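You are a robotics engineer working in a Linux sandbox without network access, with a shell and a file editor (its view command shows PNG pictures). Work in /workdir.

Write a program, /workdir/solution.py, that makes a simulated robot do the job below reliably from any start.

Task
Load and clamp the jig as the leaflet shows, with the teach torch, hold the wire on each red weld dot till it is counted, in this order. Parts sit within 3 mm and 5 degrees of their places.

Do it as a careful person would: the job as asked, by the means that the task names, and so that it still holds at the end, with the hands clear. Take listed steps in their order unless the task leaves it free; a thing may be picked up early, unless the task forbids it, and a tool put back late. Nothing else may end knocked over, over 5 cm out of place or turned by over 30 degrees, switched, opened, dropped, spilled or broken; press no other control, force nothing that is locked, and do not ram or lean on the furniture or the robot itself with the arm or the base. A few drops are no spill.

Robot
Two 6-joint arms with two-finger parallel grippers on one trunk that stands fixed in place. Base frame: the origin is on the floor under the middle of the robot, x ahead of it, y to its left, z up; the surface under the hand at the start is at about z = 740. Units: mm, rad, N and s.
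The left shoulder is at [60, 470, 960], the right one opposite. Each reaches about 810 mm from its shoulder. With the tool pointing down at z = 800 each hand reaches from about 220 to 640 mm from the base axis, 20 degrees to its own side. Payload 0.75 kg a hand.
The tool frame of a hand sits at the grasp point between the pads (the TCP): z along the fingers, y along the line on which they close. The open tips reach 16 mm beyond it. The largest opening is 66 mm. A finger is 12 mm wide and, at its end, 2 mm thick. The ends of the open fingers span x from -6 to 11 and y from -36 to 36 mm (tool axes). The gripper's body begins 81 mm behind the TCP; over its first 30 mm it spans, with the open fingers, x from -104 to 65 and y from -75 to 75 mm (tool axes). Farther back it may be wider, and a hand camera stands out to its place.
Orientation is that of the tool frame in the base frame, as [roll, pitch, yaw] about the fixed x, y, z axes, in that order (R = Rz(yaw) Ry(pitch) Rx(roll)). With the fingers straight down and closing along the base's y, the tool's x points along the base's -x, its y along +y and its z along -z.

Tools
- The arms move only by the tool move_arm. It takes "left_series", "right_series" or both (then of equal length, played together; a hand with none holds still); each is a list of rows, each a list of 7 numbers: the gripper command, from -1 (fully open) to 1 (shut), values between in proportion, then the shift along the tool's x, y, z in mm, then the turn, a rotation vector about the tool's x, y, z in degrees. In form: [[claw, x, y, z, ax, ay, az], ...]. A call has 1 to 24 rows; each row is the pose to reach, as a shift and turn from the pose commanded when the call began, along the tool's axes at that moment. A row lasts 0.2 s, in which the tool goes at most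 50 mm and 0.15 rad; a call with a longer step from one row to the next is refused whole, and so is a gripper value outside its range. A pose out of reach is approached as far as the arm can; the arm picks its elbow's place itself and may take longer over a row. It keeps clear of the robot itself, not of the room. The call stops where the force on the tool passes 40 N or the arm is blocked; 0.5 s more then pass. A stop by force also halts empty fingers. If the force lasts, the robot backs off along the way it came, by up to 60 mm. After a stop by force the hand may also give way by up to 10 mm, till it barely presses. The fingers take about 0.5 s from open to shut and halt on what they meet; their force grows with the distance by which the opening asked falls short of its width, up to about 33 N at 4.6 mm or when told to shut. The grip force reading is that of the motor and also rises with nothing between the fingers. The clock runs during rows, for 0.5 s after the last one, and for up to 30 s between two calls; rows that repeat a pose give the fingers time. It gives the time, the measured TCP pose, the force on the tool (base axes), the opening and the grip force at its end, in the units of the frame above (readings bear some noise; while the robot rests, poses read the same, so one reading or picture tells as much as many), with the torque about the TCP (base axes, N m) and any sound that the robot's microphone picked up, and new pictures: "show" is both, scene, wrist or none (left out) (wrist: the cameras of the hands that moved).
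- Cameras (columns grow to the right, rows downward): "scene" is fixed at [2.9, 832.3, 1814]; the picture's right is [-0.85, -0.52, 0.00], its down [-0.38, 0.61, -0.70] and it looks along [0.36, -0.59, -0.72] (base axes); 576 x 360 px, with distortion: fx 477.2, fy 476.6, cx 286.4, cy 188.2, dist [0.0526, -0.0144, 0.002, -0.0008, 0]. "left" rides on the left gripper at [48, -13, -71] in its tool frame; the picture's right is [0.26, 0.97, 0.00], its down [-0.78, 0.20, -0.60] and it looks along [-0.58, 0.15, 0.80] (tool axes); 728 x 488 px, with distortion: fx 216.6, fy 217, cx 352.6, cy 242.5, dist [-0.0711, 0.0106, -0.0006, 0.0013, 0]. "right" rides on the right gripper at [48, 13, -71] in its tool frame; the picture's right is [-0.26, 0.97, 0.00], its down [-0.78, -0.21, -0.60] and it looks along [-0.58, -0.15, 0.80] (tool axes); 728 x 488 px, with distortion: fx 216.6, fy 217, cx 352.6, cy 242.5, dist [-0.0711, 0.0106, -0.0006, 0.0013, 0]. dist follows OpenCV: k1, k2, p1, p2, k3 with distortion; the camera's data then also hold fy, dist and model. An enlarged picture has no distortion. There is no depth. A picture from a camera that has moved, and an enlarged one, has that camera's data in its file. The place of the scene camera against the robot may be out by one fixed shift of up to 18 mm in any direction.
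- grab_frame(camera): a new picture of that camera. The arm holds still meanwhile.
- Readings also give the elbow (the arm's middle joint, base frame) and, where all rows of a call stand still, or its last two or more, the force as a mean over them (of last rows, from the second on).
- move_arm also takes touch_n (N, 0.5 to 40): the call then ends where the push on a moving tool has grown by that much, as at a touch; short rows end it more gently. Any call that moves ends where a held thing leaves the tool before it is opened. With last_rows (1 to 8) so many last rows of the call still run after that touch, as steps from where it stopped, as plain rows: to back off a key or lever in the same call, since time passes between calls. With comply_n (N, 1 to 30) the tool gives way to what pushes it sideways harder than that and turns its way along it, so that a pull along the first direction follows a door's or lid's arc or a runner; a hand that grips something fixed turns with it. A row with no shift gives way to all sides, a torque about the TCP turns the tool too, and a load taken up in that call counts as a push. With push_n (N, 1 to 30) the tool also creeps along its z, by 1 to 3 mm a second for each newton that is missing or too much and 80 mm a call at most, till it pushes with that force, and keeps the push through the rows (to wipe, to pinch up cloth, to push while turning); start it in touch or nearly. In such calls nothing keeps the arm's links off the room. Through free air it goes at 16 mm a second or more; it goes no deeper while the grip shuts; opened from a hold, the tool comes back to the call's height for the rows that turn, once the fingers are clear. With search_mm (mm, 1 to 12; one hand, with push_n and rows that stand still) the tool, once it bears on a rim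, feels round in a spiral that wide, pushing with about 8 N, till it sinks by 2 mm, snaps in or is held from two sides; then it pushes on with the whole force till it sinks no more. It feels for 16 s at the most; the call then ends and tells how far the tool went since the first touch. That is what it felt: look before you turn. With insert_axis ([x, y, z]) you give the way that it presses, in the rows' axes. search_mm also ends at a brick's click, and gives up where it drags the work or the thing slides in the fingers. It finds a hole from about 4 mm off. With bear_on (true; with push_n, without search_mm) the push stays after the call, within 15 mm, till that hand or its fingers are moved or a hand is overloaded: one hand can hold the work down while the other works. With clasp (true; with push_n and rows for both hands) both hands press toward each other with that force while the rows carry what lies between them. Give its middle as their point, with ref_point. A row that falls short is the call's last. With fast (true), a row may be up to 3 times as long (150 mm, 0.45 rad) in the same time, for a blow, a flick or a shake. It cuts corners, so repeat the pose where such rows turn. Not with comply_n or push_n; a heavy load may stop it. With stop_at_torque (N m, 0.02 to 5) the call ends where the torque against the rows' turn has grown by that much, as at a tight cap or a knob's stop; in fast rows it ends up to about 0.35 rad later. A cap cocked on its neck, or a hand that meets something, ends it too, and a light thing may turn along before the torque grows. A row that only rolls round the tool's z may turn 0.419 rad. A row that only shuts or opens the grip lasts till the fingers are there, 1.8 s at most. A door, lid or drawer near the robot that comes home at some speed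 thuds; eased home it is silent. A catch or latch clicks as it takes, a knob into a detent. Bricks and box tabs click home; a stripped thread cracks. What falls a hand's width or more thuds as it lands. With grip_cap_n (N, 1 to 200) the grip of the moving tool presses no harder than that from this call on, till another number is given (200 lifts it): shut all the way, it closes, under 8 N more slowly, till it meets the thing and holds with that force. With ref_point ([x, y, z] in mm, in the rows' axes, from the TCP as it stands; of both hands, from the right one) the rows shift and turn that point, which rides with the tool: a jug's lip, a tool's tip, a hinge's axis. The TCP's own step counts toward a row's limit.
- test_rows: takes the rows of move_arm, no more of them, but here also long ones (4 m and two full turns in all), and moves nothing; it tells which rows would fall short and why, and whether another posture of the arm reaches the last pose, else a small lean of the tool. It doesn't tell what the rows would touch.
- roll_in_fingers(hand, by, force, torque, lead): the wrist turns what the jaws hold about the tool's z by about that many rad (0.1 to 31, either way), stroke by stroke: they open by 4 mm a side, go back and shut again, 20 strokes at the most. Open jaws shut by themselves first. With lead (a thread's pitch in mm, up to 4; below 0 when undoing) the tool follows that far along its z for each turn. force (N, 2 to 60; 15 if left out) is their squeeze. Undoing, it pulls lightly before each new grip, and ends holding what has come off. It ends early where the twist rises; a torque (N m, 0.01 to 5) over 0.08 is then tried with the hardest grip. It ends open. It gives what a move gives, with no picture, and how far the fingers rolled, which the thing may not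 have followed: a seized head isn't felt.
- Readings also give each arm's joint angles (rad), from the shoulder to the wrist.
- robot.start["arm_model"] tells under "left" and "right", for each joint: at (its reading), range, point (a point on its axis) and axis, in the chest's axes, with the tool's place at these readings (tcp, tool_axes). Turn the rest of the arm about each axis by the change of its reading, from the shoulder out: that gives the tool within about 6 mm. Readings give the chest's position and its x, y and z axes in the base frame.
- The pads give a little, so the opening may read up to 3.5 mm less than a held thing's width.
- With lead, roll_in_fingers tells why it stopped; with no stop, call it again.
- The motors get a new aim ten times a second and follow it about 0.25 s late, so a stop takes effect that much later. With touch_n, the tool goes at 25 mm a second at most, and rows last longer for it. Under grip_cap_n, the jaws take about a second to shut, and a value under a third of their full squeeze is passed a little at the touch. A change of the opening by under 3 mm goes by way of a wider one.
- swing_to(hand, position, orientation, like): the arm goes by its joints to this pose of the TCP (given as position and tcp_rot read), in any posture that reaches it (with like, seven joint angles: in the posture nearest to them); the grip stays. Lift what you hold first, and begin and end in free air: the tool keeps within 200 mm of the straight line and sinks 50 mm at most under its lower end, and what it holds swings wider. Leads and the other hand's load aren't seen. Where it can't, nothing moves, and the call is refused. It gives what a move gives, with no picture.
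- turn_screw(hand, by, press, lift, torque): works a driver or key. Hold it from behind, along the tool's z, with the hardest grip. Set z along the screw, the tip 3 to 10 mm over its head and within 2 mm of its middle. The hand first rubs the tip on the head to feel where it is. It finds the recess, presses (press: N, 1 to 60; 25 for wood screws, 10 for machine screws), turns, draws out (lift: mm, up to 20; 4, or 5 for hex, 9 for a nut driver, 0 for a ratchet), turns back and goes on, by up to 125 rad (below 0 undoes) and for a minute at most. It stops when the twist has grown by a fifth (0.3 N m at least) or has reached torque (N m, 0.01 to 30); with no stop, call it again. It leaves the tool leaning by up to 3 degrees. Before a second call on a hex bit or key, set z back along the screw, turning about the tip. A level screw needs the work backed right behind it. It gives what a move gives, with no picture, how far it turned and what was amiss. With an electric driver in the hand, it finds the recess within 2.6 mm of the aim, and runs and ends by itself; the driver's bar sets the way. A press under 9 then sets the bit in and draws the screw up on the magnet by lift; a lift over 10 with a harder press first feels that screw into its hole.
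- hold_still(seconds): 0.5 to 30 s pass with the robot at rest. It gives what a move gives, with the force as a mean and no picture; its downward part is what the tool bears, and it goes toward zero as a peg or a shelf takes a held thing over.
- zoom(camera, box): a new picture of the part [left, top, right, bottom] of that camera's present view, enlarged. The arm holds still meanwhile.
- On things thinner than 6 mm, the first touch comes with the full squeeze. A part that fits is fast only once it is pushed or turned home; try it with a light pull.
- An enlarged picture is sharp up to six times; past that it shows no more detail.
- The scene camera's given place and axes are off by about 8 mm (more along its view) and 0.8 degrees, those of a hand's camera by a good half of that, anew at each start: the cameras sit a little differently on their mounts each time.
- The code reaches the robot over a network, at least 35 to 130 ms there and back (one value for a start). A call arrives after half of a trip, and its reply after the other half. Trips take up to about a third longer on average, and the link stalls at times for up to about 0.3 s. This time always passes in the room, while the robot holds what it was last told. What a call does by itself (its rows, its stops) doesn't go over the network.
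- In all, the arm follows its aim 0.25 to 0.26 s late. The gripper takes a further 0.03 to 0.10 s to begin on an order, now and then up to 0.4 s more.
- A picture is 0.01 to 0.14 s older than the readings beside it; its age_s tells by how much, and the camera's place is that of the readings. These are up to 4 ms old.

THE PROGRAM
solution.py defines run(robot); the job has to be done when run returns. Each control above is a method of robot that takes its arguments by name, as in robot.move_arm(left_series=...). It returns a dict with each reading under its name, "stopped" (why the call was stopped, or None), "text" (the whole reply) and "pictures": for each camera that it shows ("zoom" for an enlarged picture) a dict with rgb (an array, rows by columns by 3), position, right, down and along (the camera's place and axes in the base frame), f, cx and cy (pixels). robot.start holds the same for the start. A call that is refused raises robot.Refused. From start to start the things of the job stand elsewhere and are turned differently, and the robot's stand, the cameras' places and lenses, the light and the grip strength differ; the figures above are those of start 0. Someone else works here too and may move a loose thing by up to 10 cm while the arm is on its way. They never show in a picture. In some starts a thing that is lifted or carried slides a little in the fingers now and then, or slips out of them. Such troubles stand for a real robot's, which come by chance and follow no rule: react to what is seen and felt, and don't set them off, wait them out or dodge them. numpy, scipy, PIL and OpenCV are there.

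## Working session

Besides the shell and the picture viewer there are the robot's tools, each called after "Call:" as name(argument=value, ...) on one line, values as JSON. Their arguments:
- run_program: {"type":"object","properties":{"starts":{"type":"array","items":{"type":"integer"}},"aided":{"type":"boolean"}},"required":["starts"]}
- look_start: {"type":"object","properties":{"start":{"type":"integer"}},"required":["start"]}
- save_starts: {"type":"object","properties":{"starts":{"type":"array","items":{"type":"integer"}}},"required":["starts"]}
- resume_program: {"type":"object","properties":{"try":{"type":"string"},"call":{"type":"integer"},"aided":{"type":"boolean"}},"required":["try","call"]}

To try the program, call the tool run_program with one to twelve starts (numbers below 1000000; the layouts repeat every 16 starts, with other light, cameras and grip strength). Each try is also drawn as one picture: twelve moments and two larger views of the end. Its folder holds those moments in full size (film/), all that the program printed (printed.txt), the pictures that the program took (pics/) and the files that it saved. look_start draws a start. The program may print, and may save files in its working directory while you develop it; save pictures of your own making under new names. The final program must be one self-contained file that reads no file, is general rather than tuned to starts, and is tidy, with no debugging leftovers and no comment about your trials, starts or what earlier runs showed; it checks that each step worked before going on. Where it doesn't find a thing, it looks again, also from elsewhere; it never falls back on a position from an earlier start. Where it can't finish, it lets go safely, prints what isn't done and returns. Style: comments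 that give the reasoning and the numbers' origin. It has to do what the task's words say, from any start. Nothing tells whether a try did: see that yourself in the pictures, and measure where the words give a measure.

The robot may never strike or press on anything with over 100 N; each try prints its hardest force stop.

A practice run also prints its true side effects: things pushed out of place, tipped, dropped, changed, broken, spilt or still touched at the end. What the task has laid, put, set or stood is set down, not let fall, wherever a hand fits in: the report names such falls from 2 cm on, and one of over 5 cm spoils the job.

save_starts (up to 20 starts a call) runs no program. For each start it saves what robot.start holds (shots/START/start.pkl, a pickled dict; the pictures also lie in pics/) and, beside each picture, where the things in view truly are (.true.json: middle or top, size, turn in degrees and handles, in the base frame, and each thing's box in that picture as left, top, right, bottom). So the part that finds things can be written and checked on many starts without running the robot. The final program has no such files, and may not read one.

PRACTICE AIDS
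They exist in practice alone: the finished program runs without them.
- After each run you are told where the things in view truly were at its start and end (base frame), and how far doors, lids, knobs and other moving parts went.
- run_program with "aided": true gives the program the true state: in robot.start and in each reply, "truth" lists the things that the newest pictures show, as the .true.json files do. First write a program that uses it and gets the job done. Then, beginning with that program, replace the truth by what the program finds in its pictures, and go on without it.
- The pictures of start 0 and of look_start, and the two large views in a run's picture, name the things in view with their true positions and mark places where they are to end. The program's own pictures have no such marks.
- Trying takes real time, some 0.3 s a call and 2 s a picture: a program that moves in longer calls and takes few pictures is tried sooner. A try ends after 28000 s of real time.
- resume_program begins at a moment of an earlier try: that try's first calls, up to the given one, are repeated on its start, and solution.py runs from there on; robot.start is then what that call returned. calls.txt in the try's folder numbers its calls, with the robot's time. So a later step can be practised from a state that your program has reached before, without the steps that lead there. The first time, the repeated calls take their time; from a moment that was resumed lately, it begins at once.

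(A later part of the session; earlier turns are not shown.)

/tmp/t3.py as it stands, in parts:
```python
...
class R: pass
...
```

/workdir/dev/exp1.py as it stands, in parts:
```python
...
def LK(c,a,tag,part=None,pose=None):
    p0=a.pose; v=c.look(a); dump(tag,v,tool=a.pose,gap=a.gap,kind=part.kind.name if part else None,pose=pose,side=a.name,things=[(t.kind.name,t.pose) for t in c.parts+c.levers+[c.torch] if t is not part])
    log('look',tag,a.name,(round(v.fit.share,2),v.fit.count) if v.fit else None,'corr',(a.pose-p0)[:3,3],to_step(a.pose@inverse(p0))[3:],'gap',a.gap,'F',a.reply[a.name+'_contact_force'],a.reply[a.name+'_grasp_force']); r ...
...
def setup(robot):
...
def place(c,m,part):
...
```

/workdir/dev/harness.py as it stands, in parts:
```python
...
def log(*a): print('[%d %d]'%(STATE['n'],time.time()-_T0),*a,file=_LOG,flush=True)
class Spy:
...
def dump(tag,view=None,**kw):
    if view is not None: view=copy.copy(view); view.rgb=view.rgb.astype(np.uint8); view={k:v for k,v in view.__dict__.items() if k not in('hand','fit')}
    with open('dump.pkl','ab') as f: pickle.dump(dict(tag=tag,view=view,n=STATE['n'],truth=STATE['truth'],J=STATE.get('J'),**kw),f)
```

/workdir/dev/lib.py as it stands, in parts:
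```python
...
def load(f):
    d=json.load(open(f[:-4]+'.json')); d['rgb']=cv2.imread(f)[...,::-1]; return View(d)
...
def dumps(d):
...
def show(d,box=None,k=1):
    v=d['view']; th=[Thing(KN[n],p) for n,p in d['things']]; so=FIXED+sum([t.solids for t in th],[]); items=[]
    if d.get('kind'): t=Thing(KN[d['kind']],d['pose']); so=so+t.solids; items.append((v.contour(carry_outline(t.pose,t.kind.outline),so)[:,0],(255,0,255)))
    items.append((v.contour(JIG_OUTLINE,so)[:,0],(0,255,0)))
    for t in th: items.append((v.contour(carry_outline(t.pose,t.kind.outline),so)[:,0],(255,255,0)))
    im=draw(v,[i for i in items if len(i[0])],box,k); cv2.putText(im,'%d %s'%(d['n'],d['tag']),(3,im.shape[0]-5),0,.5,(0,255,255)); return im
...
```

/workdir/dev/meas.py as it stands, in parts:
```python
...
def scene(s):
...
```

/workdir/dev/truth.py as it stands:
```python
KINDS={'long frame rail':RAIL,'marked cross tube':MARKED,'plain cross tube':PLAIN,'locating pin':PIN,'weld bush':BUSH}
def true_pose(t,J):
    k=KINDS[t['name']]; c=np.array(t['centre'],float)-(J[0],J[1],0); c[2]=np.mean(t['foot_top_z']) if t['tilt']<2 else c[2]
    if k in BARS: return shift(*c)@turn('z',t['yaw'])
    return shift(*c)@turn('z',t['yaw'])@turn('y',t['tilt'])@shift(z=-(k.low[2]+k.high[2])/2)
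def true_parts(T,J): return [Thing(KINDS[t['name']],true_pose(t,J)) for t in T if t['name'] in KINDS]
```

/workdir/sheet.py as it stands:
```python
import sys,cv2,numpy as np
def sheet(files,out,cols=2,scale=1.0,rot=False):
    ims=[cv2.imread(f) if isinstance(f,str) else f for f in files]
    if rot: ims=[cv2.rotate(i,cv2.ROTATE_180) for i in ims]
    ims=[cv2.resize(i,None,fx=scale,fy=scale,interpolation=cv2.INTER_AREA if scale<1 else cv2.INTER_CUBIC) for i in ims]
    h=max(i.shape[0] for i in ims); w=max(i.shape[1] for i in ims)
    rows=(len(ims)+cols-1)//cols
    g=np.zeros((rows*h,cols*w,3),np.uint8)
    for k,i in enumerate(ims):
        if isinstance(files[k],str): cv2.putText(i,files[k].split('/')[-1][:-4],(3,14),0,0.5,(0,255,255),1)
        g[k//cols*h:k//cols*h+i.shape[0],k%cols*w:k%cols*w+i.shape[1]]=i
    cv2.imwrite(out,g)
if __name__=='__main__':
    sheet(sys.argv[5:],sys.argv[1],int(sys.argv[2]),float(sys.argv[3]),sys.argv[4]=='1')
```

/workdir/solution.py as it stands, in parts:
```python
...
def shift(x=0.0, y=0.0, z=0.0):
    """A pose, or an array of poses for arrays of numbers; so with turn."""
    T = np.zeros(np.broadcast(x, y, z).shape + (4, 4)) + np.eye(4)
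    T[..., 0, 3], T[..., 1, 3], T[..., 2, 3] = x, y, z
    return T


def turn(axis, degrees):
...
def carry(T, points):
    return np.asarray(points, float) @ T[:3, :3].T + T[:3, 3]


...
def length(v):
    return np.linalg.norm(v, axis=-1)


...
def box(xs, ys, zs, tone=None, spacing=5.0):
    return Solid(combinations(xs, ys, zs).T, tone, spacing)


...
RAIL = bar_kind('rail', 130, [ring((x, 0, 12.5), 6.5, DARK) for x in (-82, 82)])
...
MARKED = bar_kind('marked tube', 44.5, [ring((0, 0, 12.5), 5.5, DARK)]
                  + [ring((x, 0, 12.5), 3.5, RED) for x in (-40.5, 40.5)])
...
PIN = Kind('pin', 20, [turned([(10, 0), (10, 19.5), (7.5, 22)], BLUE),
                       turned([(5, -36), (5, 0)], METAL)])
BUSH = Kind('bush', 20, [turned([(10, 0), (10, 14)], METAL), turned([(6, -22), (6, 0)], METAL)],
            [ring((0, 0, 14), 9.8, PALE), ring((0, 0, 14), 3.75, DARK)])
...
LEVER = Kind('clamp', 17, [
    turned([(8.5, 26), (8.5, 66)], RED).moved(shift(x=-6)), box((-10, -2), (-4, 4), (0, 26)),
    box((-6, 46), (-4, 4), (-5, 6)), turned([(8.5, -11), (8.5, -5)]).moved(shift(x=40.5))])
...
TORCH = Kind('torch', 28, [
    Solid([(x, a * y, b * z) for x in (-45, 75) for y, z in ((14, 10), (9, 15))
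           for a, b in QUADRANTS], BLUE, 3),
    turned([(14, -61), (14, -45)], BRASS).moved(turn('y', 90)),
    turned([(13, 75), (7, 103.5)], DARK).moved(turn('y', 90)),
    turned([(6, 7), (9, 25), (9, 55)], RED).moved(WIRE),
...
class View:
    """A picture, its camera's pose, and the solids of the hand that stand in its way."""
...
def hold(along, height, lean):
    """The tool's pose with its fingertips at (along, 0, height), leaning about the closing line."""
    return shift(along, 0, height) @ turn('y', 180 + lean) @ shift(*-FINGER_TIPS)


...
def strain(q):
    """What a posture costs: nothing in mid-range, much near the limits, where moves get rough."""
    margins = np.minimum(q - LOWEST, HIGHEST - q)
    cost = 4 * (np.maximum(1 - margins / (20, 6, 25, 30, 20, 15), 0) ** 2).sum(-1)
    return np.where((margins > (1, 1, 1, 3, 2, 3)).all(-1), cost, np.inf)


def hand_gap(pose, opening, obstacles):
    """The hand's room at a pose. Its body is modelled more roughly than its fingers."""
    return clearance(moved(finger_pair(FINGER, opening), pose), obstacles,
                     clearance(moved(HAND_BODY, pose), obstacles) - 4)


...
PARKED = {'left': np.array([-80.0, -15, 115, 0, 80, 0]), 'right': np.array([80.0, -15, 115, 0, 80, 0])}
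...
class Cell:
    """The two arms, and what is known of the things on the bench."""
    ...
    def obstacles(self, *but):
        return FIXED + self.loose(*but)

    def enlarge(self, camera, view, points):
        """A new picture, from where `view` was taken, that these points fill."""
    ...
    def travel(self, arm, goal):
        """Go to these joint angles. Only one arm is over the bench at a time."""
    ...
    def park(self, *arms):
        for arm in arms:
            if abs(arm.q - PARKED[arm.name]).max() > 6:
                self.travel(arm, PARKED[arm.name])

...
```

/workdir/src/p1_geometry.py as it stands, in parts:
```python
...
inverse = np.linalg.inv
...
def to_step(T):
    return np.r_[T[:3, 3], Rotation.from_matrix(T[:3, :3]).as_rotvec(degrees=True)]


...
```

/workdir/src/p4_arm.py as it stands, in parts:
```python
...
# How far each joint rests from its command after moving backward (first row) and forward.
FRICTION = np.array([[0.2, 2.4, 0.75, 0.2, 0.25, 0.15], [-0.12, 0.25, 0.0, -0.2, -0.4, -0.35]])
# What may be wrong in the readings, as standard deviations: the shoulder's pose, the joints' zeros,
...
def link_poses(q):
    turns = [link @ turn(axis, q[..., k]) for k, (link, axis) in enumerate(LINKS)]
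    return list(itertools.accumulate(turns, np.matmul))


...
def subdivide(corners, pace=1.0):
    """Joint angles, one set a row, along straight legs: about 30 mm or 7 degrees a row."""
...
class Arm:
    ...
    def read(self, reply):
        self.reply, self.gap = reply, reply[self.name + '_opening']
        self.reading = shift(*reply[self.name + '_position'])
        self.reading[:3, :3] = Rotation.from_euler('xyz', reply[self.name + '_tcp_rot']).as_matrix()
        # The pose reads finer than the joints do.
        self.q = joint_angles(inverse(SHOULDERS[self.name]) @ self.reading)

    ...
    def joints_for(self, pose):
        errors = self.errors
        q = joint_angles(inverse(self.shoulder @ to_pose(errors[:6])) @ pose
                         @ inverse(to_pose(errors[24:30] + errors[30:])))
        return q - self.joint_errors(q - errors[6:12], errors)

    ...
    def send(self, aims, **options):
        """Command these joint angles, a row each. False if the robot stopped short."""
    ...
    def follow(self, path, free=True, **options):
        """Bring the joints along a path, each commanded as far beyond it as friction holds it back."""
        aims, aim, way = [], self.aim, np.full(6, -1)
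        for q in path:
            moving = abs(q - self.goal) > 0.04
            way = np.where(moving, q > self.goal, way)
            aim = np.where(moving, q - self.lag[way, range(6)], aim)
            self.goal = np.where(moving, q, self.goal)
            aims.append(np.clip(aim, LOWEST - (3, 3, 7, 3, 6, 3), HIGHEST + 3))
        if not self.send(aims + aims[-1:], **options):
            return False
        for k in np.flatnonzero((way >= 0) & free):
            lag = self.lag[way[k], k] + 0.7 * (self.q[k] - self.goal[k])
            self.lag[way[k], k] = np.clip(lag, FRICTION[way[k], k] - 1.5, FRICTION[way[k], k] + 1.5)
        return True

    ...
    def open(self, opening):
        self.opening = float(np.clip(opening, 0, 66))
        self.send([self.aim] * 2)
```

View /workdir/v/a.png

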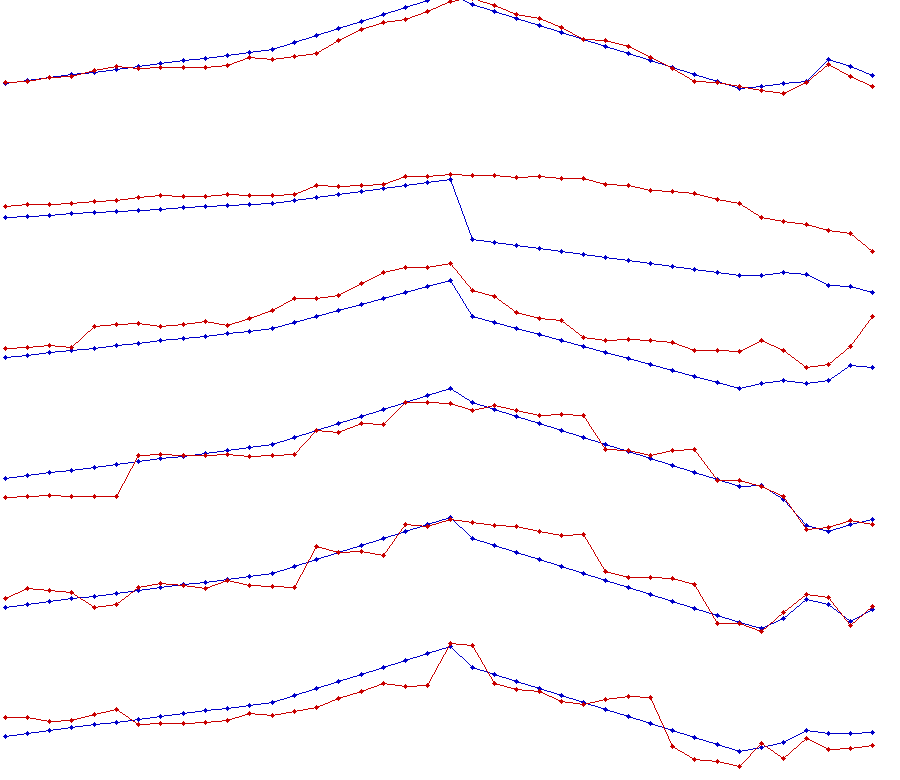

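```bash
cd /workdir && python3 - <<'E'
s=open('src/p4_arm.py').read()
s=s.replace("[[0.2, 2.4, 0.75, 0.2, 0.25, 0.15], [-0.12, 0.25, 0.0, -0.2, -0.4, -0.35]]","[[0.12, 2.4, 0.6, 0.1, 0.1, 0.0], [-0.1, 0.25, 0.1, -0.1, -0.1, -0.2]]")
s=s.replace("np.flatnonzero((way >= 0) & free)","np.flatnonzero((way >= 0) & free & (abs(self.q - before) > 0.7))").replace("aims, aim, way = [], self.aim, np.full(6, -1)","aims, aim, way, before = [], self.aim, np.full(6, -1), self.q")
open('src/p4_arm.py','w').write(s)
E
cat > dev/exp2_run.py <<'E'
def joints(robot):
    robot=Spy(robot); c=Cell(robot); R=[]; rng=np.random.default_rng(0)
    for arm in c.arms: arm.follow(subdivide([arm.q, np.r_[arm.q[0], PARKED[arm.name][1:]], PARKED[arm.name]]))
    for a,q0 in ((c.arms[1],[30,40,58,-10,65,-120]),(c.arms[0],[-45,30,85,35,55,60])):
        q0=np.array(q0,float); a.follow(subdivide([a.q,q0]))
        def go(tag,rows): a.send(rows); R.append((a.name,tag,a.aim,a.q,a.reply[a.name+'_joint angles']))
        for tag,d,prof in (('A',[.6,-3.2,1.2,1,1,1.3],(1,1,0,0)),('B',[.6,-3.2,1.2,1,1,1.3],(1,1,.5,.15,0,0)),('C',[-.6,-3.2,-1.2,-1,1,-1.3],(1,1,0,0)),('D',[1,-4,2,2,2,2],(1,1,.66,.33,0,0))):
            for k in range(9):
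                q=q0+rng.normal(0,.15,6); go(tag,[q+np.array(d)*p for p in prof])
                if k==6: go('still',[q]*3)
                if k==7:
                    for i in range(3): q=q+[0,.3,0,0,0,0]; go('sh.3',[q]*2)
                if k==8:
                    for i in range(2): q=q+[0,.8,0,0,0,0]; go('sh.8',[q]*2)
                if k==5:
                    for i in range(2): q=q+[0,1,0,0,-1,0]; go('down1',[q]*2)
        a.goal=a.q; a.follow(subdivide([a.q,PARKED[a.name]]))
    pickle.dump(R,open('j.pkl','wb'))
def ZM(c,a,v,tag,part,pose,pad=8):
    k=part.kind; z=c.enlarge(a.name,v,carry(pose,box(*np.array([k.low-pad,k.high+pad]).T).points))
    dump(tag,z,tool=a.pose,gap=a.gap,kind=k.name,pose=pose,side=a.name,things=[(t.kind.name,t.pose) for t in c.parts+c.levers+[c.torch] if t is not part]); return z
def shapes(robot,which):
    c=setup(robot); L,R=c.arms
    pick_=lambda k,p:min([t for t in c.parts if t.kind is k],key=lambda t:length(t.place[:2]-p))
    todo=[(R,pick_(BUSH,(-135,-127))),(R,pick_(PIN,(-184,-164))),(L,pick_(MARKED,(-179,27)))] if which==0 else [(R,c.levers[1]),(R,c.torch),(L,pick_(RAIL,(0,200)))]
    for a,p in todo:
        n=0
        for az,lean in ((0,0),(60,35),(120,-25),(90,40),(30,25),(180,-20),(270,20),(330,30),(200,30),(150,30)):
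            T=shift(*p.place)@turn('z',az+(0 if a is R else -90))@hold(0,0,-lean)@shift(x=-15,z=-65 if p.kind not in(LEVER,TORCH) else -100); q=a.joints_for(T)
            if np.isinf(strain(q)) or hand_gap(T,66,c.obstacles())<8: continue
            c.travel(a,q); v=LK(c,a,'view',p,p.pose); ZM(c,a,v,'zoom',p,p.pose); n+=1
            if n==4: break
    if which:
        c.park(*c.arms)
        v=View(c.robot.grab_frame(camera='scene')['pictures']['scene']); v.pose=c.scene.pose; dump('scene',v,things=[])
        for roll in (0,90,-45):
            T=shift(-60,-60,900)@turn('z',45)@turn('y',170)@turn('z',roll); R.opening=24; c.travel(R,R.joints_for(T)); LK(c,R,'hand')
            z=c.enlarge('scene',c.scene,carry(R.pose,box((-110,70),(-80,80),(-140,20)).points)); dump('handzoom',z,things=[],hand=R.pose,opening=R.gap)
def run(robot):
    try:
        J=[t for t in robot.start['truth'] if t['name']=='small weld jig'][0]['centre']
        if J[1]==110 or J[1]==-240: joints(robot)
        else: shapes(robot,0 if J[1]==60 else 1)
    except Exception: log(traceback.format_exc()); print(traceback.format_exc()[-600:])
E
cat src/p*.py dev/harness.py dev/truth.py dev/exp1.py dev/exp2_run.py > solution.py; python3 -c "import solution"
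```

```text
(no output)
```

Call:
run_program(starts=[10,7,9], aided=true)

```text
start 10: the program ran to its end; ended at 211 s after 142 calls; force stops 0; side effects: none; picture: runs/009_start10/film.png
truly, at the start (base frame, mm): long frame rail middle [413.0, 328.0, 752.0], turned 176.0 degrees; long frame rail middle [500.0, 419.0, 752.0], turned -7.0 degrees; marked cross tube middle [582.0, 548.0, 752.0], turned 147.0 degrees; plain cross tube middle [379.0, 536.0, 752.0], turned -8.0 degrees; marked cross tube middle [290.0, 439.0, 752.0], turned 83.0 degrees; weld bush middle [575.0, 34.0, 749.0], turned 106.0 degrees; weld bush middle [483.0, 6.0, 774.0], turned -50.0 degrees; weld bush middle [486.0, 54.0, 774.0], turned 66.0 degrees; weld bush middle [495.0, 191.0, 774.0], turned -92.0 degrees; locating pin middle [541.0, -178.0, 769.0], turned -98.0 degrees; locating pin middle [597.0, 4.0, 769.0], turned -119.0 degrees; locating pin middle [625.0, -59.0, 769.0], turned 62.0 degrees; teach torch middle [445.0, -235.0, 816.0], turned -180.0 degrees; small weld jig middle [430.0, 110.0, 770.0], turned -90.0 degrees; first jig toggle clamp middle [308.0, 152.0, 795.0], turned to 100.0 degrees (shut 0.0, open 100.0); second jig toggle clamp middle [308.0, 68.0, 795.0], turned to 100.0 degrees (shut 0.0, open 100.0)
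truly, at the end (base frame, mm): long frame rail middle [413.0, 328.0, 752.0], turned 176.0 degrees; long frame rail middle [500.0, 419.0, 752.0], turned -7.0 degrees; marked cross tube middle [582.0, 548.0, 752.0], turned 147.0 degrees; plain cross tube middle [379.0, 536.0, 752.0], turned -8.0 degrees; marked cross tube middle [290.0, 439.0, 752.0], turned 83.0 degrees; weld bush middle [575.0, 34.0, 749.0], turned 106.0 degrees; weld bush middle [483.0, 6.0, 774.0], turned -50.0 degrees; weld bush middle [486.0, 54.0, 774.0], turned 66.0 degrees; weld bush middle [495.0, 191.0, 774.0], turned -92.0 degrees; locating pin middle [541.0, -178.0, 769.0], turned -98.0 degrees; locating pin middle [597.0, 4.0, 769.0], turned -119.0 degrees; locating pin middle [625.0, -59.0, 769.0], turned 62.0 degrees; teach torch middle [445.0, -235.0, 816.0], turned -180.0 degrees; small weld jig middle [430.0, 110.0, 770.0], turned -90.0 degrees; first jig toggle clamp middle [308.0, 152.0, 795.0], turned to 100.0 degrees (shut 0.0, open 100.0); second jig toggle clamp middle [308.0, 68.0, 795.0], turned to 100.0 degrees (shut 0.0, open 100.0)
truly, parts that move: first jig toggle clamp turns from 0 (shut) to 100 (open) degrees: 100 at the start, 100 to 100 on the way, 100 at the end; second jig toggle clamp turns from 0 (shut) to 100 (open) degrees: 100 at the start, 100 to 100 on the way, 100 at the end; fourth jig toggle clamp turns from 0 (shut) to 100 (open) degrees: 100 at the start, 100 to 100 on the way, 100 at the end; third jig toggle clamp turns from 0 (shut) to 100 (open) degrees: 100 at the start, 100 to 100 on the way, 100 at the end

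start 7: the program ran to its end; ended at 106 s after 54 calls; force stops 0; side effects: none; picture: runs/009_start7/film.png
truly, at the start (base frame, mm): long frame rail middle [522.0, 281.0, 752.0], turned -5.0 degrees; long frame rail middle [476.0, 386.0, 752.0], turned -5.0 degrees; marked cross tube middle [301.0, 87.0, 752.0], turned 87.0 degrees; plain cross tube middle [452.0, 528.0, 752.0], turned 41.0 degrees; marked cross tube middle [315.0, 483.0, 752.0], turned 60.0 degrees; weld bush middle [471.0, 25.0, 774.0], turned -49.0 degrees; weld bush middle [557.0, 23.0, 774.0], turned -48.0 degrees; weld bush middle [345.0, -67.0, 758.0], turned 138.0 degrees; weld bush middle [685.0, -157.0, 758.0], turned -85.0 degrees; locating pin middle [620.0, 67.0, 769.0], turned 155.0 degrees; locating pin middle [610.0, -234.0, 769.0], turned 28.0 degrees; locating pin middle [296.0, -104.0, 769.0], turned 81.0 degrees; teach torch middle [495.0, -285.0, 816.0], turned -180.0 degrees; small weld jig middle [480.0, 60.0, 770.0], turned -90.0 degrees; first jig toggle clamp middle [358.0, 102.0, 795.0], turned to 100.0 degrees (shut 0.0, open 100.0); second jig toggle clamp middle [358.0, 18.0, 795.0], turned to 100.0 degrees (shut 0.0, open 100.0)
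truly, at the end (base frame, mm): long frame rail middle [522.0, 281.0, 752.0], turned -5.0 degrees; long frame rail middle [476.0, 386.0, 752.0], turned -5.0 degrees; marked cross tube middle [301.0, 87.0, 752.0], turned 87.0 degrees; plain cross tube middle [452.0, 528.0, 752.0], turned 41.0 degrees; marked cross tube middle [315.0, 483.0, 752.0], turned 60.0 degrees; weld bush middle [471.0, 25.0, 774.0], turned -49.0 degrees; weld bush middle [557.0, 23.0, 774.0], turned -48.0 degrees; weld bush middle [345.0, -67.0, 758.0], turned 138.0 degrees; weld bush middle [685.0, -157.0, 758.0], turned -85.0 degrees; locating pin middle [620.0, 67.0, 769.0], turned 155.0 degrees; locating pin middle [610.0, -234.0, 769.0], turned 28.0 degrees; locating pin middle [296.0, -104.0, 769.0], turned 81.0 degrees; teach torch middle [495.0, -285.0, 816.0], turned -180.0 degrees; small weld jig middle [480.0, 60.0, 770.0], turned -90.0 degrees; first jig toggle clamp middle [358.0, 102.0, 795.0], turned to 100.0 degrees (shut 0.0, open 100.0); second jig toggle clamp middle [358.0, 18.0, 795.0], turned to 100.0 degrees (shut 0.0, open 100.0)
truly, parts that move: first jig toggle clamp turns from 0 (shut) to 100 (open) degrees: 100 at the start, 100 to 100 on the way, 100 at the end; second jig toggle clamp turns from 0 (shut) to 100 (open) degrees: 100 at the start, 100 to 100 on the way, 100 at the end

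start 9: the program ran to its end; ended at 112 s after 60 calls; force stops 0; side effects: none; picture: runs/009_start9/film.png
truly, at the start (base frame, mm): long frame rail middle [319.0, -128.0, 752.0], turned 95.0 degrees; long frame rail middle [405.0, 316.0, 752.0], turned -139.0 degrees; marked cross tube middle [627.0, 55.0, 752.0], turned 100.0 degrees; plain cross tube middle [609.0, 252.0, 752.0], turned -130.0 degrees; marked cross tube middle [383.0, 74.0, 752.0], turned 17.0 degrees; weld bush middle [492.0, -128.0, 774.0], turned -113.0 degrees; weld bush middle [383.0, -218.0, 774.0], turned -131.0 degrees; weld bush middle [684.0, -224.0, 758.0], turned -121.0 degrees; weld bush middle [333.0, -302.0, 758.0], turned -15.0 degrees; locating pin middle [643.0, -78.0, 769.0], turned 149.0 degrees; locating pin middle [621.0, -244.0, 769.0], turned 50.0 degrees; locating pin middle [539.0, -330.0, 769.0], turned -98.0 degrees; teach torch middle [495.0, -485.0, 816.0], turned -180.0 degrees; small weld jig middle [480.0, -140.0, 770.0], turned -90.0 degrees; first jig toggle clamp middle [358.0, -98.0, 795.0], turned to 99.6 degrees (shut 0.0, open 100.0); second jig toggle clamp middle [358.0, -182.0, 795.0], turned to 99.6 degrees (shut 0.0, open 100.0)
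truly, at the end (base frame, mm): long frame rail middle [319.0, -128.0, 752.0], turned 95.0 degrees; long frame rail middle [405.0, 316.0, 752.0], turned -139.0 degrees; marked cross tube middle [627.0, 55.0, 752.0], turned 100.0 degrees; plain cross tube middle [609.0, 252.0, 752.0], turned -130.0 degrees; marked cross tube middle [383.0, 74.0, 752.0], turned 17.0 degrees; weld bush middle [492.0, -128.0, 774.0], turned -113.0 degrees; weld bush middle [383.0, -218.0, 774.0], turned -131.0 degrees; weld bush middle [684.0, -224.0, 758.0], turned -121.0 degrees; weld bush middle [333.0, -302.0, 758.0], turned -15.0 degrees; locating pin middle [643.0, -78.0, 769.0], turned 149.0 degrees; locating pin middle [621.0, -244.0, 769.0], turned 50.0 degrees; locating pin middle [539.0, -330.0, 769.0], turned -98.0 degrees; teach torch middle [495.0, -485.0, 816.0], turned -180.0 degrees; small weld jig middle [480.0, -140.0, 770.0], turned -90.0 degrees; second jig toggle clamp middle [358.0, -182.0, 795.0], turned to 99.6 degrees (shut 0.0, open 100.0); first jig toggle clamp middle [358.0, -98.0, 795.0], turned to 99.6 degrees (shut 0.0, open 100.0)
truly, parts that move: first jig toggle clamp turns from 0 (shut) to 100 (open) degrees: 99.6 at the start, 99.6 to 99.6 on the way, 99.6 at the end; second jig toggle clamp turns from 0 (shut) to 100 (open) degrees: 99.6 at the start, 99.6 to 99.6 on the way, 99.6 at the end; fourth jig toggle clamp turns from 0 (shut) to 100 (open) degrees: 100 at the start, 100 to 100 on the way, 100 at the end
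```

```bash
cd /workdir && python3 - <<'E'
import sys; sys.path.insert(0,'/workdir/dev')
from lib import *
R=pickle.load(open('/workdir/runs/009_start10/j.pkl','rb'))
for side in('right','left'):
    r=[x for x in R if x[0]==side]
    for tag in 'ABCD':
        e=np.array([x[3]-x[2] for x in r if x[1]==tag]); p=np.array([(link_poses(x[3])[-1]-link_poses(x[2])[-1])[:3,3] for x in r if x[1]==tag]); print(side,tag,e.mean(0),e.std(0),p.std(0))
    for tag in ('still','sh.3','sh.8','down1'):
        e=np.array([(x[3]-y[3])-(x[2]-y[2]) for y,x in zip(r,r[1:]) if x[1]==tag]); print(side,tag,e.mean(0),e.std(0))
E
```

```text
right A [ 0.1  -0.31  0.17  0.77  0.38 -0.03] [0.1  0.14 0.25 0.14 0.26 0.24] [0.7  0.73 0.55]
right B [ 0.01 -0.27  0.12  0.85  0.36 -0.09] [0.05 0.16 0.29 0.1  0.18 0.19] [0.52 0.51 0.46]
right C [-0.28 -0.34 -0.18  0.52  0.08 -0.37] [0.18 0.24 0.44 0.1  0.29 0.32] [1.44 1.19 1.12]
right D [-0.07 -0.27  0.11  0.96  0.38 -0.26] [0.07 0.18 0.38 0.16 0.36 0.16] [0.73 0.47 0.56]
right still [ 0.01  0.04 -0.05 -0.07  0.03  0.03] [0.01 0.04 0.12 0.07 0.09 0.03]
right sh.3 [-0.   -0.04 -0.   -0.06 -0.09 -0.03] [0.05 0.22 0.24 0.14 0.36 0.16]
right sh.8 [-0.01  0.03 -0.08 -0.07 -0.13 -0.  ] [0.05 0.19 0.24 0.12 0.15 0.06]
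right down1 [-0.01  0.02 -0.05 -0.07  0.1   0.05] [0.03 0.19 0.2  0.08 0.22 0.14]
left A [ 0.08 -0.55  0.35  0.15  0.28  0.18] [0.08 0.13 0.27 0.13 0.32 0.21] [0.5  0.49 0.84]
left B [ 0.09 -0.52  0.42  0.1   0.2   0.11] [0.06 0.05 0.13 0.11 0.13 0.15] [0.53 0.51 0.52]
left C [-0.17 -0.47 -0.61 -0.26  0.38  0.01] [0.12 0.15 0.13 0.07 0.26 0.16] [0.74 0.62 1.45]
left D [ 0.08 -0.27 -0.01  0.03  0.49  0.31] [0.11 0.12 0.17 0.17 0.18 0.2 ] [0.66 0.74 0.51]
left still [-0.02  0.02  0.01  0.04 -0.07 -0.03] [0.04 0.07 0.12 0.03 0.09 0.05]
left sh.3 [-0.03  0.06 -0.1  -0.07 -0.03  0.03] [0.06 0.18 0.17 0.2  0.21 0.19]
left sh.8 [ 0.03 -0.06 -0.01 -0.12 -0.16  0.03] [0.1  0.13 0.13 0.16 0.24 0.16]
left down1 [-0.01  0.03 -0.06 -0.02 -0.02 -0.1 ] [0.03 0.19 0.18 0.08 0.18 0.17]
```

```bash
cd /workdir && python3 - <<'E'
import sys; sys.path.insert(0,'/workdir/dev')
from lib import *
R=pickle.load(open('/workdir/runs/009_start10/j.pkl','rb'))
SG={'left':np.array([-1,1,1,-1,1,-1.]),'right':np.ones(6)}
for side in('right','left'):
    r=[(x[0],x[1],x[2],np.degrees(np.array(x[4])[[0,1,3,4,5,6]])*SG[side],x[3]) for x in R if x[0]==side]
    d=np.array([x[3]-x[4] for x in r]); print('joint-pose',d.mean(0),d.std(0))
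    d=np.array([to_step(inverse(link_poses(x[3])[-1])@link_poses(x[4])[-1]) for x in r]); print('pose diff',d.mean(0),d.std(0))
    for tag in 'ABCD':
        e=np.array([x[3]-x[2] for x in r if x[1]==tag]); p=np.array([(link_poses(x[3])[-1]-link_poses(x[2])[-1])[:3,3] for x in r if x[1]==tag]); print(side,tag,e.mean(0),e.std(0),p.std(0))
    for tag in ('still','sh.3','sh.8','down1'):
        e=np.array([(x[3]-y[3])-(x[2]-y[2]) for y,x in zip(r,r[1:]) if x[1]==tag]); print(side,tag,e.mean(0),e.std(0))
for x in R[17:34]: print(x[1],x[4],np.degrees(np.array(x[4])[[0,1,3,4,5,6]])-x[2],x[3]-x[2])
E
```

```text
joint-pose [ 0.02 -0.02  0.04 -0.06 -0.03  0.  ] [0.04 0.05 0.09 0.05 0.07 0.06]
pose diff [ 0.07  0.03  0.04  0.01 -0.04  0.05] [0.39 0.38 0.35 0.07 0.05 0.06]
right A [ 0.11 -0.31  0.2   0.71  0.37 -0.02] [0.12 0.14 0.24 0.14 0.23 0.26] [0.89 0.86 0.71]
right B [ 0.04 -0.3   0.16  0.83  0.34 -0.11] [0.06 0.15 0.26 0.09 0.18 0.2 ] [0.6  0.49 0.56]
right C [-0.25 -0.37 -0.14  0.47  0.03 -0.38] [0.17 0.24 0.42 0.12 0.3  0.31] [1.33 1.32 1.33]
right D [-0.07 -0.28  0.18  0.9   0.34 -0.24] [0.07 0.19 0.36 0.13 0.37 0.16] [0.7  0.66 0.55]
right still [ 0.    0.03 -0.03 -0.03  0.    0.  ] [0.   0.05 0.05 0.05 0.08 0.  ]
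right sh.3 [-0.   -0.05  0.   -0.04 -0.09 -0.03] [0.05 0.21 0.21 0.12 0.31 0.16]
right sh.8 [ 0.    0.04 -0.11 -0.09 -0.11  0.  ] [0.06 0.16 0.16 0.15 0.17 0.08]
right down1 [ 0.    0.02 -0.03 -0.06  0.09  0.07] [0.   0.22 0.12 0.1  0.18 0.14]
joint-pose [-0.01  0.01 -0.    0.06  0.03 -0.  ] [0.04 0.04 0.06 0.05 0.07 0.06]
pose diff [-0.1   0.01  0.01 -0.   -0.05 -0.04] [0.31 0.3  0.3  0.06 0.04 0.06]
left A [ 0.08 -0.57  0.38  0.22  0.29  0.17] [0.07 0.12 0.28 0.1  0.33 0.19] [0.51 0.62 0.77]
left B [ 0.09 -0.54  0.41  0.16  0.24  0.1 ] [0.09 0.05 0.14 0.11 0.16 0.15] [0.58 0.74 0.6 ]
left C [-0.18 -0.45 -0.62 -0.19  0.41 -0.01] [0.11 0.13 0.13 0.07 0.25 0.14] [0.76 0.58 1.51]
left D [ 0.06 -0.27 -0.02  0.06  0.51  0.32] [0.1  0.14 0.16 0.2  0.15 0.19] [0.65 0.63 0.6 ]
left still [ 0.    0.03  0.    0.   -0.07  0.  ] [0.   0.05 0.08 0.   0.05 0.08]
left sh.3 [-0.03  0.07 -0.11 -0.06 -0.04  0.01] [0.07 0.18 0.14 0.21 0.17 0.21]
left sh.8 [ 0.   -0.03 -0.05 -0.11 -0.1   0.06] [0.1  0.15 0.12 0.17 0.17 0.14]
left down1 [ 0.    0.04 -0.04 -0.03 -0.01 -0.09] [0.03 0.18 0.11 0.08 0.13 0.18]
B [0.522, 0.695, 0.0, 1.014, -0.161, 1.138, -2.094] [ 0.1  -0.24  0.03  0.67  0.38  0.12] [ 0.07 -0.24  0.03  0.73  0.35  0.14]
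B [0.524, 0.693, 0.0, 1.016, -0.162, 1.143, -2.094] [ 0.09 -0.12 -0.05  0.79  0.44  0.06] [ 0.08 -0.08 -0.08  0.74  0.41  0.12]
B [0.529, 0.693, 0.0, 1.025, -0.166, 1.136, -2.094] [ 0.07 -0.49  0.63  0.82  0.08 -0.08] [ 0.   -0.54  0.75  0.77 -0.01 -0.03]
B [0.527, 0.691, 0.0, 1.018, -0.161, 1.14, -2.096] [ 0.04 -0.32  0.05  0.97  0.42 -0.23] [-0.01 -0.22 -0.04  1.06  0.5  -0.22]
B [0.524, 0.693, 0.0, 1.023, -0.162, 1.134, -2.1] [ 0.02 -0.59  0.59  0.81  0.03 -0.16] [-0.04 -0.53  0.47  0.82  0.17 -0.11]
B [0.518, 0.696, 0.0, 1.012, -0.155, 1.141, -2.1] [-0.13 -0.22 -0.1   0.92  0.49 -0.57] [-0.07 -0.21 -0.02  0.93  0.45 -0.51]
down1 [0.518, 0.716, 0.0, 1.012, -0.155, 1.127, -2.1] [-0.13 -0.07 -0.1   0.92  0.69 -0.57] [-0.15 -0.17 -0.05  0.91  0.64 -0.47]
down1 [0.518, 0.731, 0.0, 1.011, -0.159, 1.108, -2.096] [-0.13 -0.21 -0.16  0.7   0.6  -0.35] [-0.14 -0.24 -0.11  0.78  0.55 -0.32]
B [0.524, 0.7, 0.0, 1.011, -0.164, 1.14, -2.094] [ 0.07 -0.13 -0.01  0.71  0.28 -0.13] [-0.   -0.07 -0.17  0.82  0.35 -0.15]
still [0.524, 0.7, 0.0, 1.011, -0.164, 1.14, -2.094] [ 0.07 -0.13 -0.01  0.71  0.28 -0.13] [ 0.01 -0.03 -0.22  0.68  0.36 -0.1 ]
B [0.525, 0.693, 0.0, 1.009, -0.164, 1.147, -2.091] [ 0.06 -0.21  0.01  0.81  0.64  0.05] [ 0.01 -0.21 -0.07  0.92  0.67  0.02]
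sh.3 [0.524, 0.693, 0.0, 1.012, -0.166, 1.133, -2.091] [-0.   -0.51  0.18  0.7  -0.16  0.05] [-0.02 -0.49  0.17  0.82 -0.23 -0.01]
sh.3 [0.524, 0.696, 0.0, 1.012, -0.169, 1.131, -2.091] [-0.   -0.63  0.18  0.53 -0.27  0.05] [-0.05 -0.66  0.34  0.57 -0.36 -0.01]
sh.3 [0.524, 0.707, 0.0, 1.014, -0.169, 1.138, -2.091] [-0.   -0.3   0.3   0.53  0.13  0.05] [-0.02 -0.28  0.26  0.52  0.12  0.05]
B [0.524, 0.689, 0.0, 1.019, -0.162, 1.138, -2.094] [ 0.05 -0.36  0.25  0.91  0.31 -0.07] [ 0.01 -0.33  0.22  0.89  0.37 -0.08]
sh.8 [0.524, 0.7, 0.0, 1.019, -0.168, 1.133, -2.094] [ 0.05 -0.53  0.25  0.57  0.02 -0.07] [-0.04 -0.47  0.16  0.65  0.05 -0.17]
sh.8 [0.524, 0.716, 0.0, 1.019, -0.168, 1.131, -2.094] [ 0.05 -0.42  0.25  0.57 -0.09 -0.07] [-0.05 -0.45  0.21  0.64 -0.04 -0.14]
```

```bash
cd /workdir && python3 - <<'E'
import sys; sys.path.insert(0,'/workdir/dev')
from lib import *
R=pickle.load(open('/workdir/runs/009_start10/j.pkl','rb'))
P=lambda q,q0:carry(turn('z',-q0)@link_poses(q)[-1],(0,0,25))
for side,q0 in(('right',30),('left',-45)):
    r=[x for x in R if x[0]==side]
    for tag in ('still','sh.3','sh.8','down1'):
        e=np.array([(P(x[3],q0)-P(y[3],q0))-(P(x[2],q0)-P(y[2],q0)) for y,x in zip(r,r[1:]) if x[1]==tag]); print(side,tag,e.mean(0),e.std(0))
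D=[d for d in dumps('009_start7') if d['tag']=='zoom']
sheet([show(d,(120,0,608,488),.8) for d in D],'/workdir/v/a.png',4)
D=[d for d in dumps('009_start9') if d['tag']=='zoom']
sheet([show(d,None,.8) for d in D],'/workdir/v/b.png',3)
E
```

```text
right still [ 0.09 -0.17 -0.1 ] [0.16 0.17 0.26]
right sh.3 [ 0.41 -0.18  0.59] [1.08 0.66 1.82]
right sh.8 [ 0.83 -0.28  0.33] [1.14 0.81 1.81]
right down1 [-0.13 -0.37  0.08] [0.87 0.28 1.8 ]
left still [ 0.24 -0.18 -0.19] [0.31 0.32 0.26]
left sh.3 [ 0.59 -0.46 -0.1 ] [0.79 0.76 1.31]
left sh.8 [ 0.63 -0.24  0.43] [0.77 1.15 1.29]
left down1 [ 0.43 -0.17  0.01] [0.97 0.5  1.52]
```

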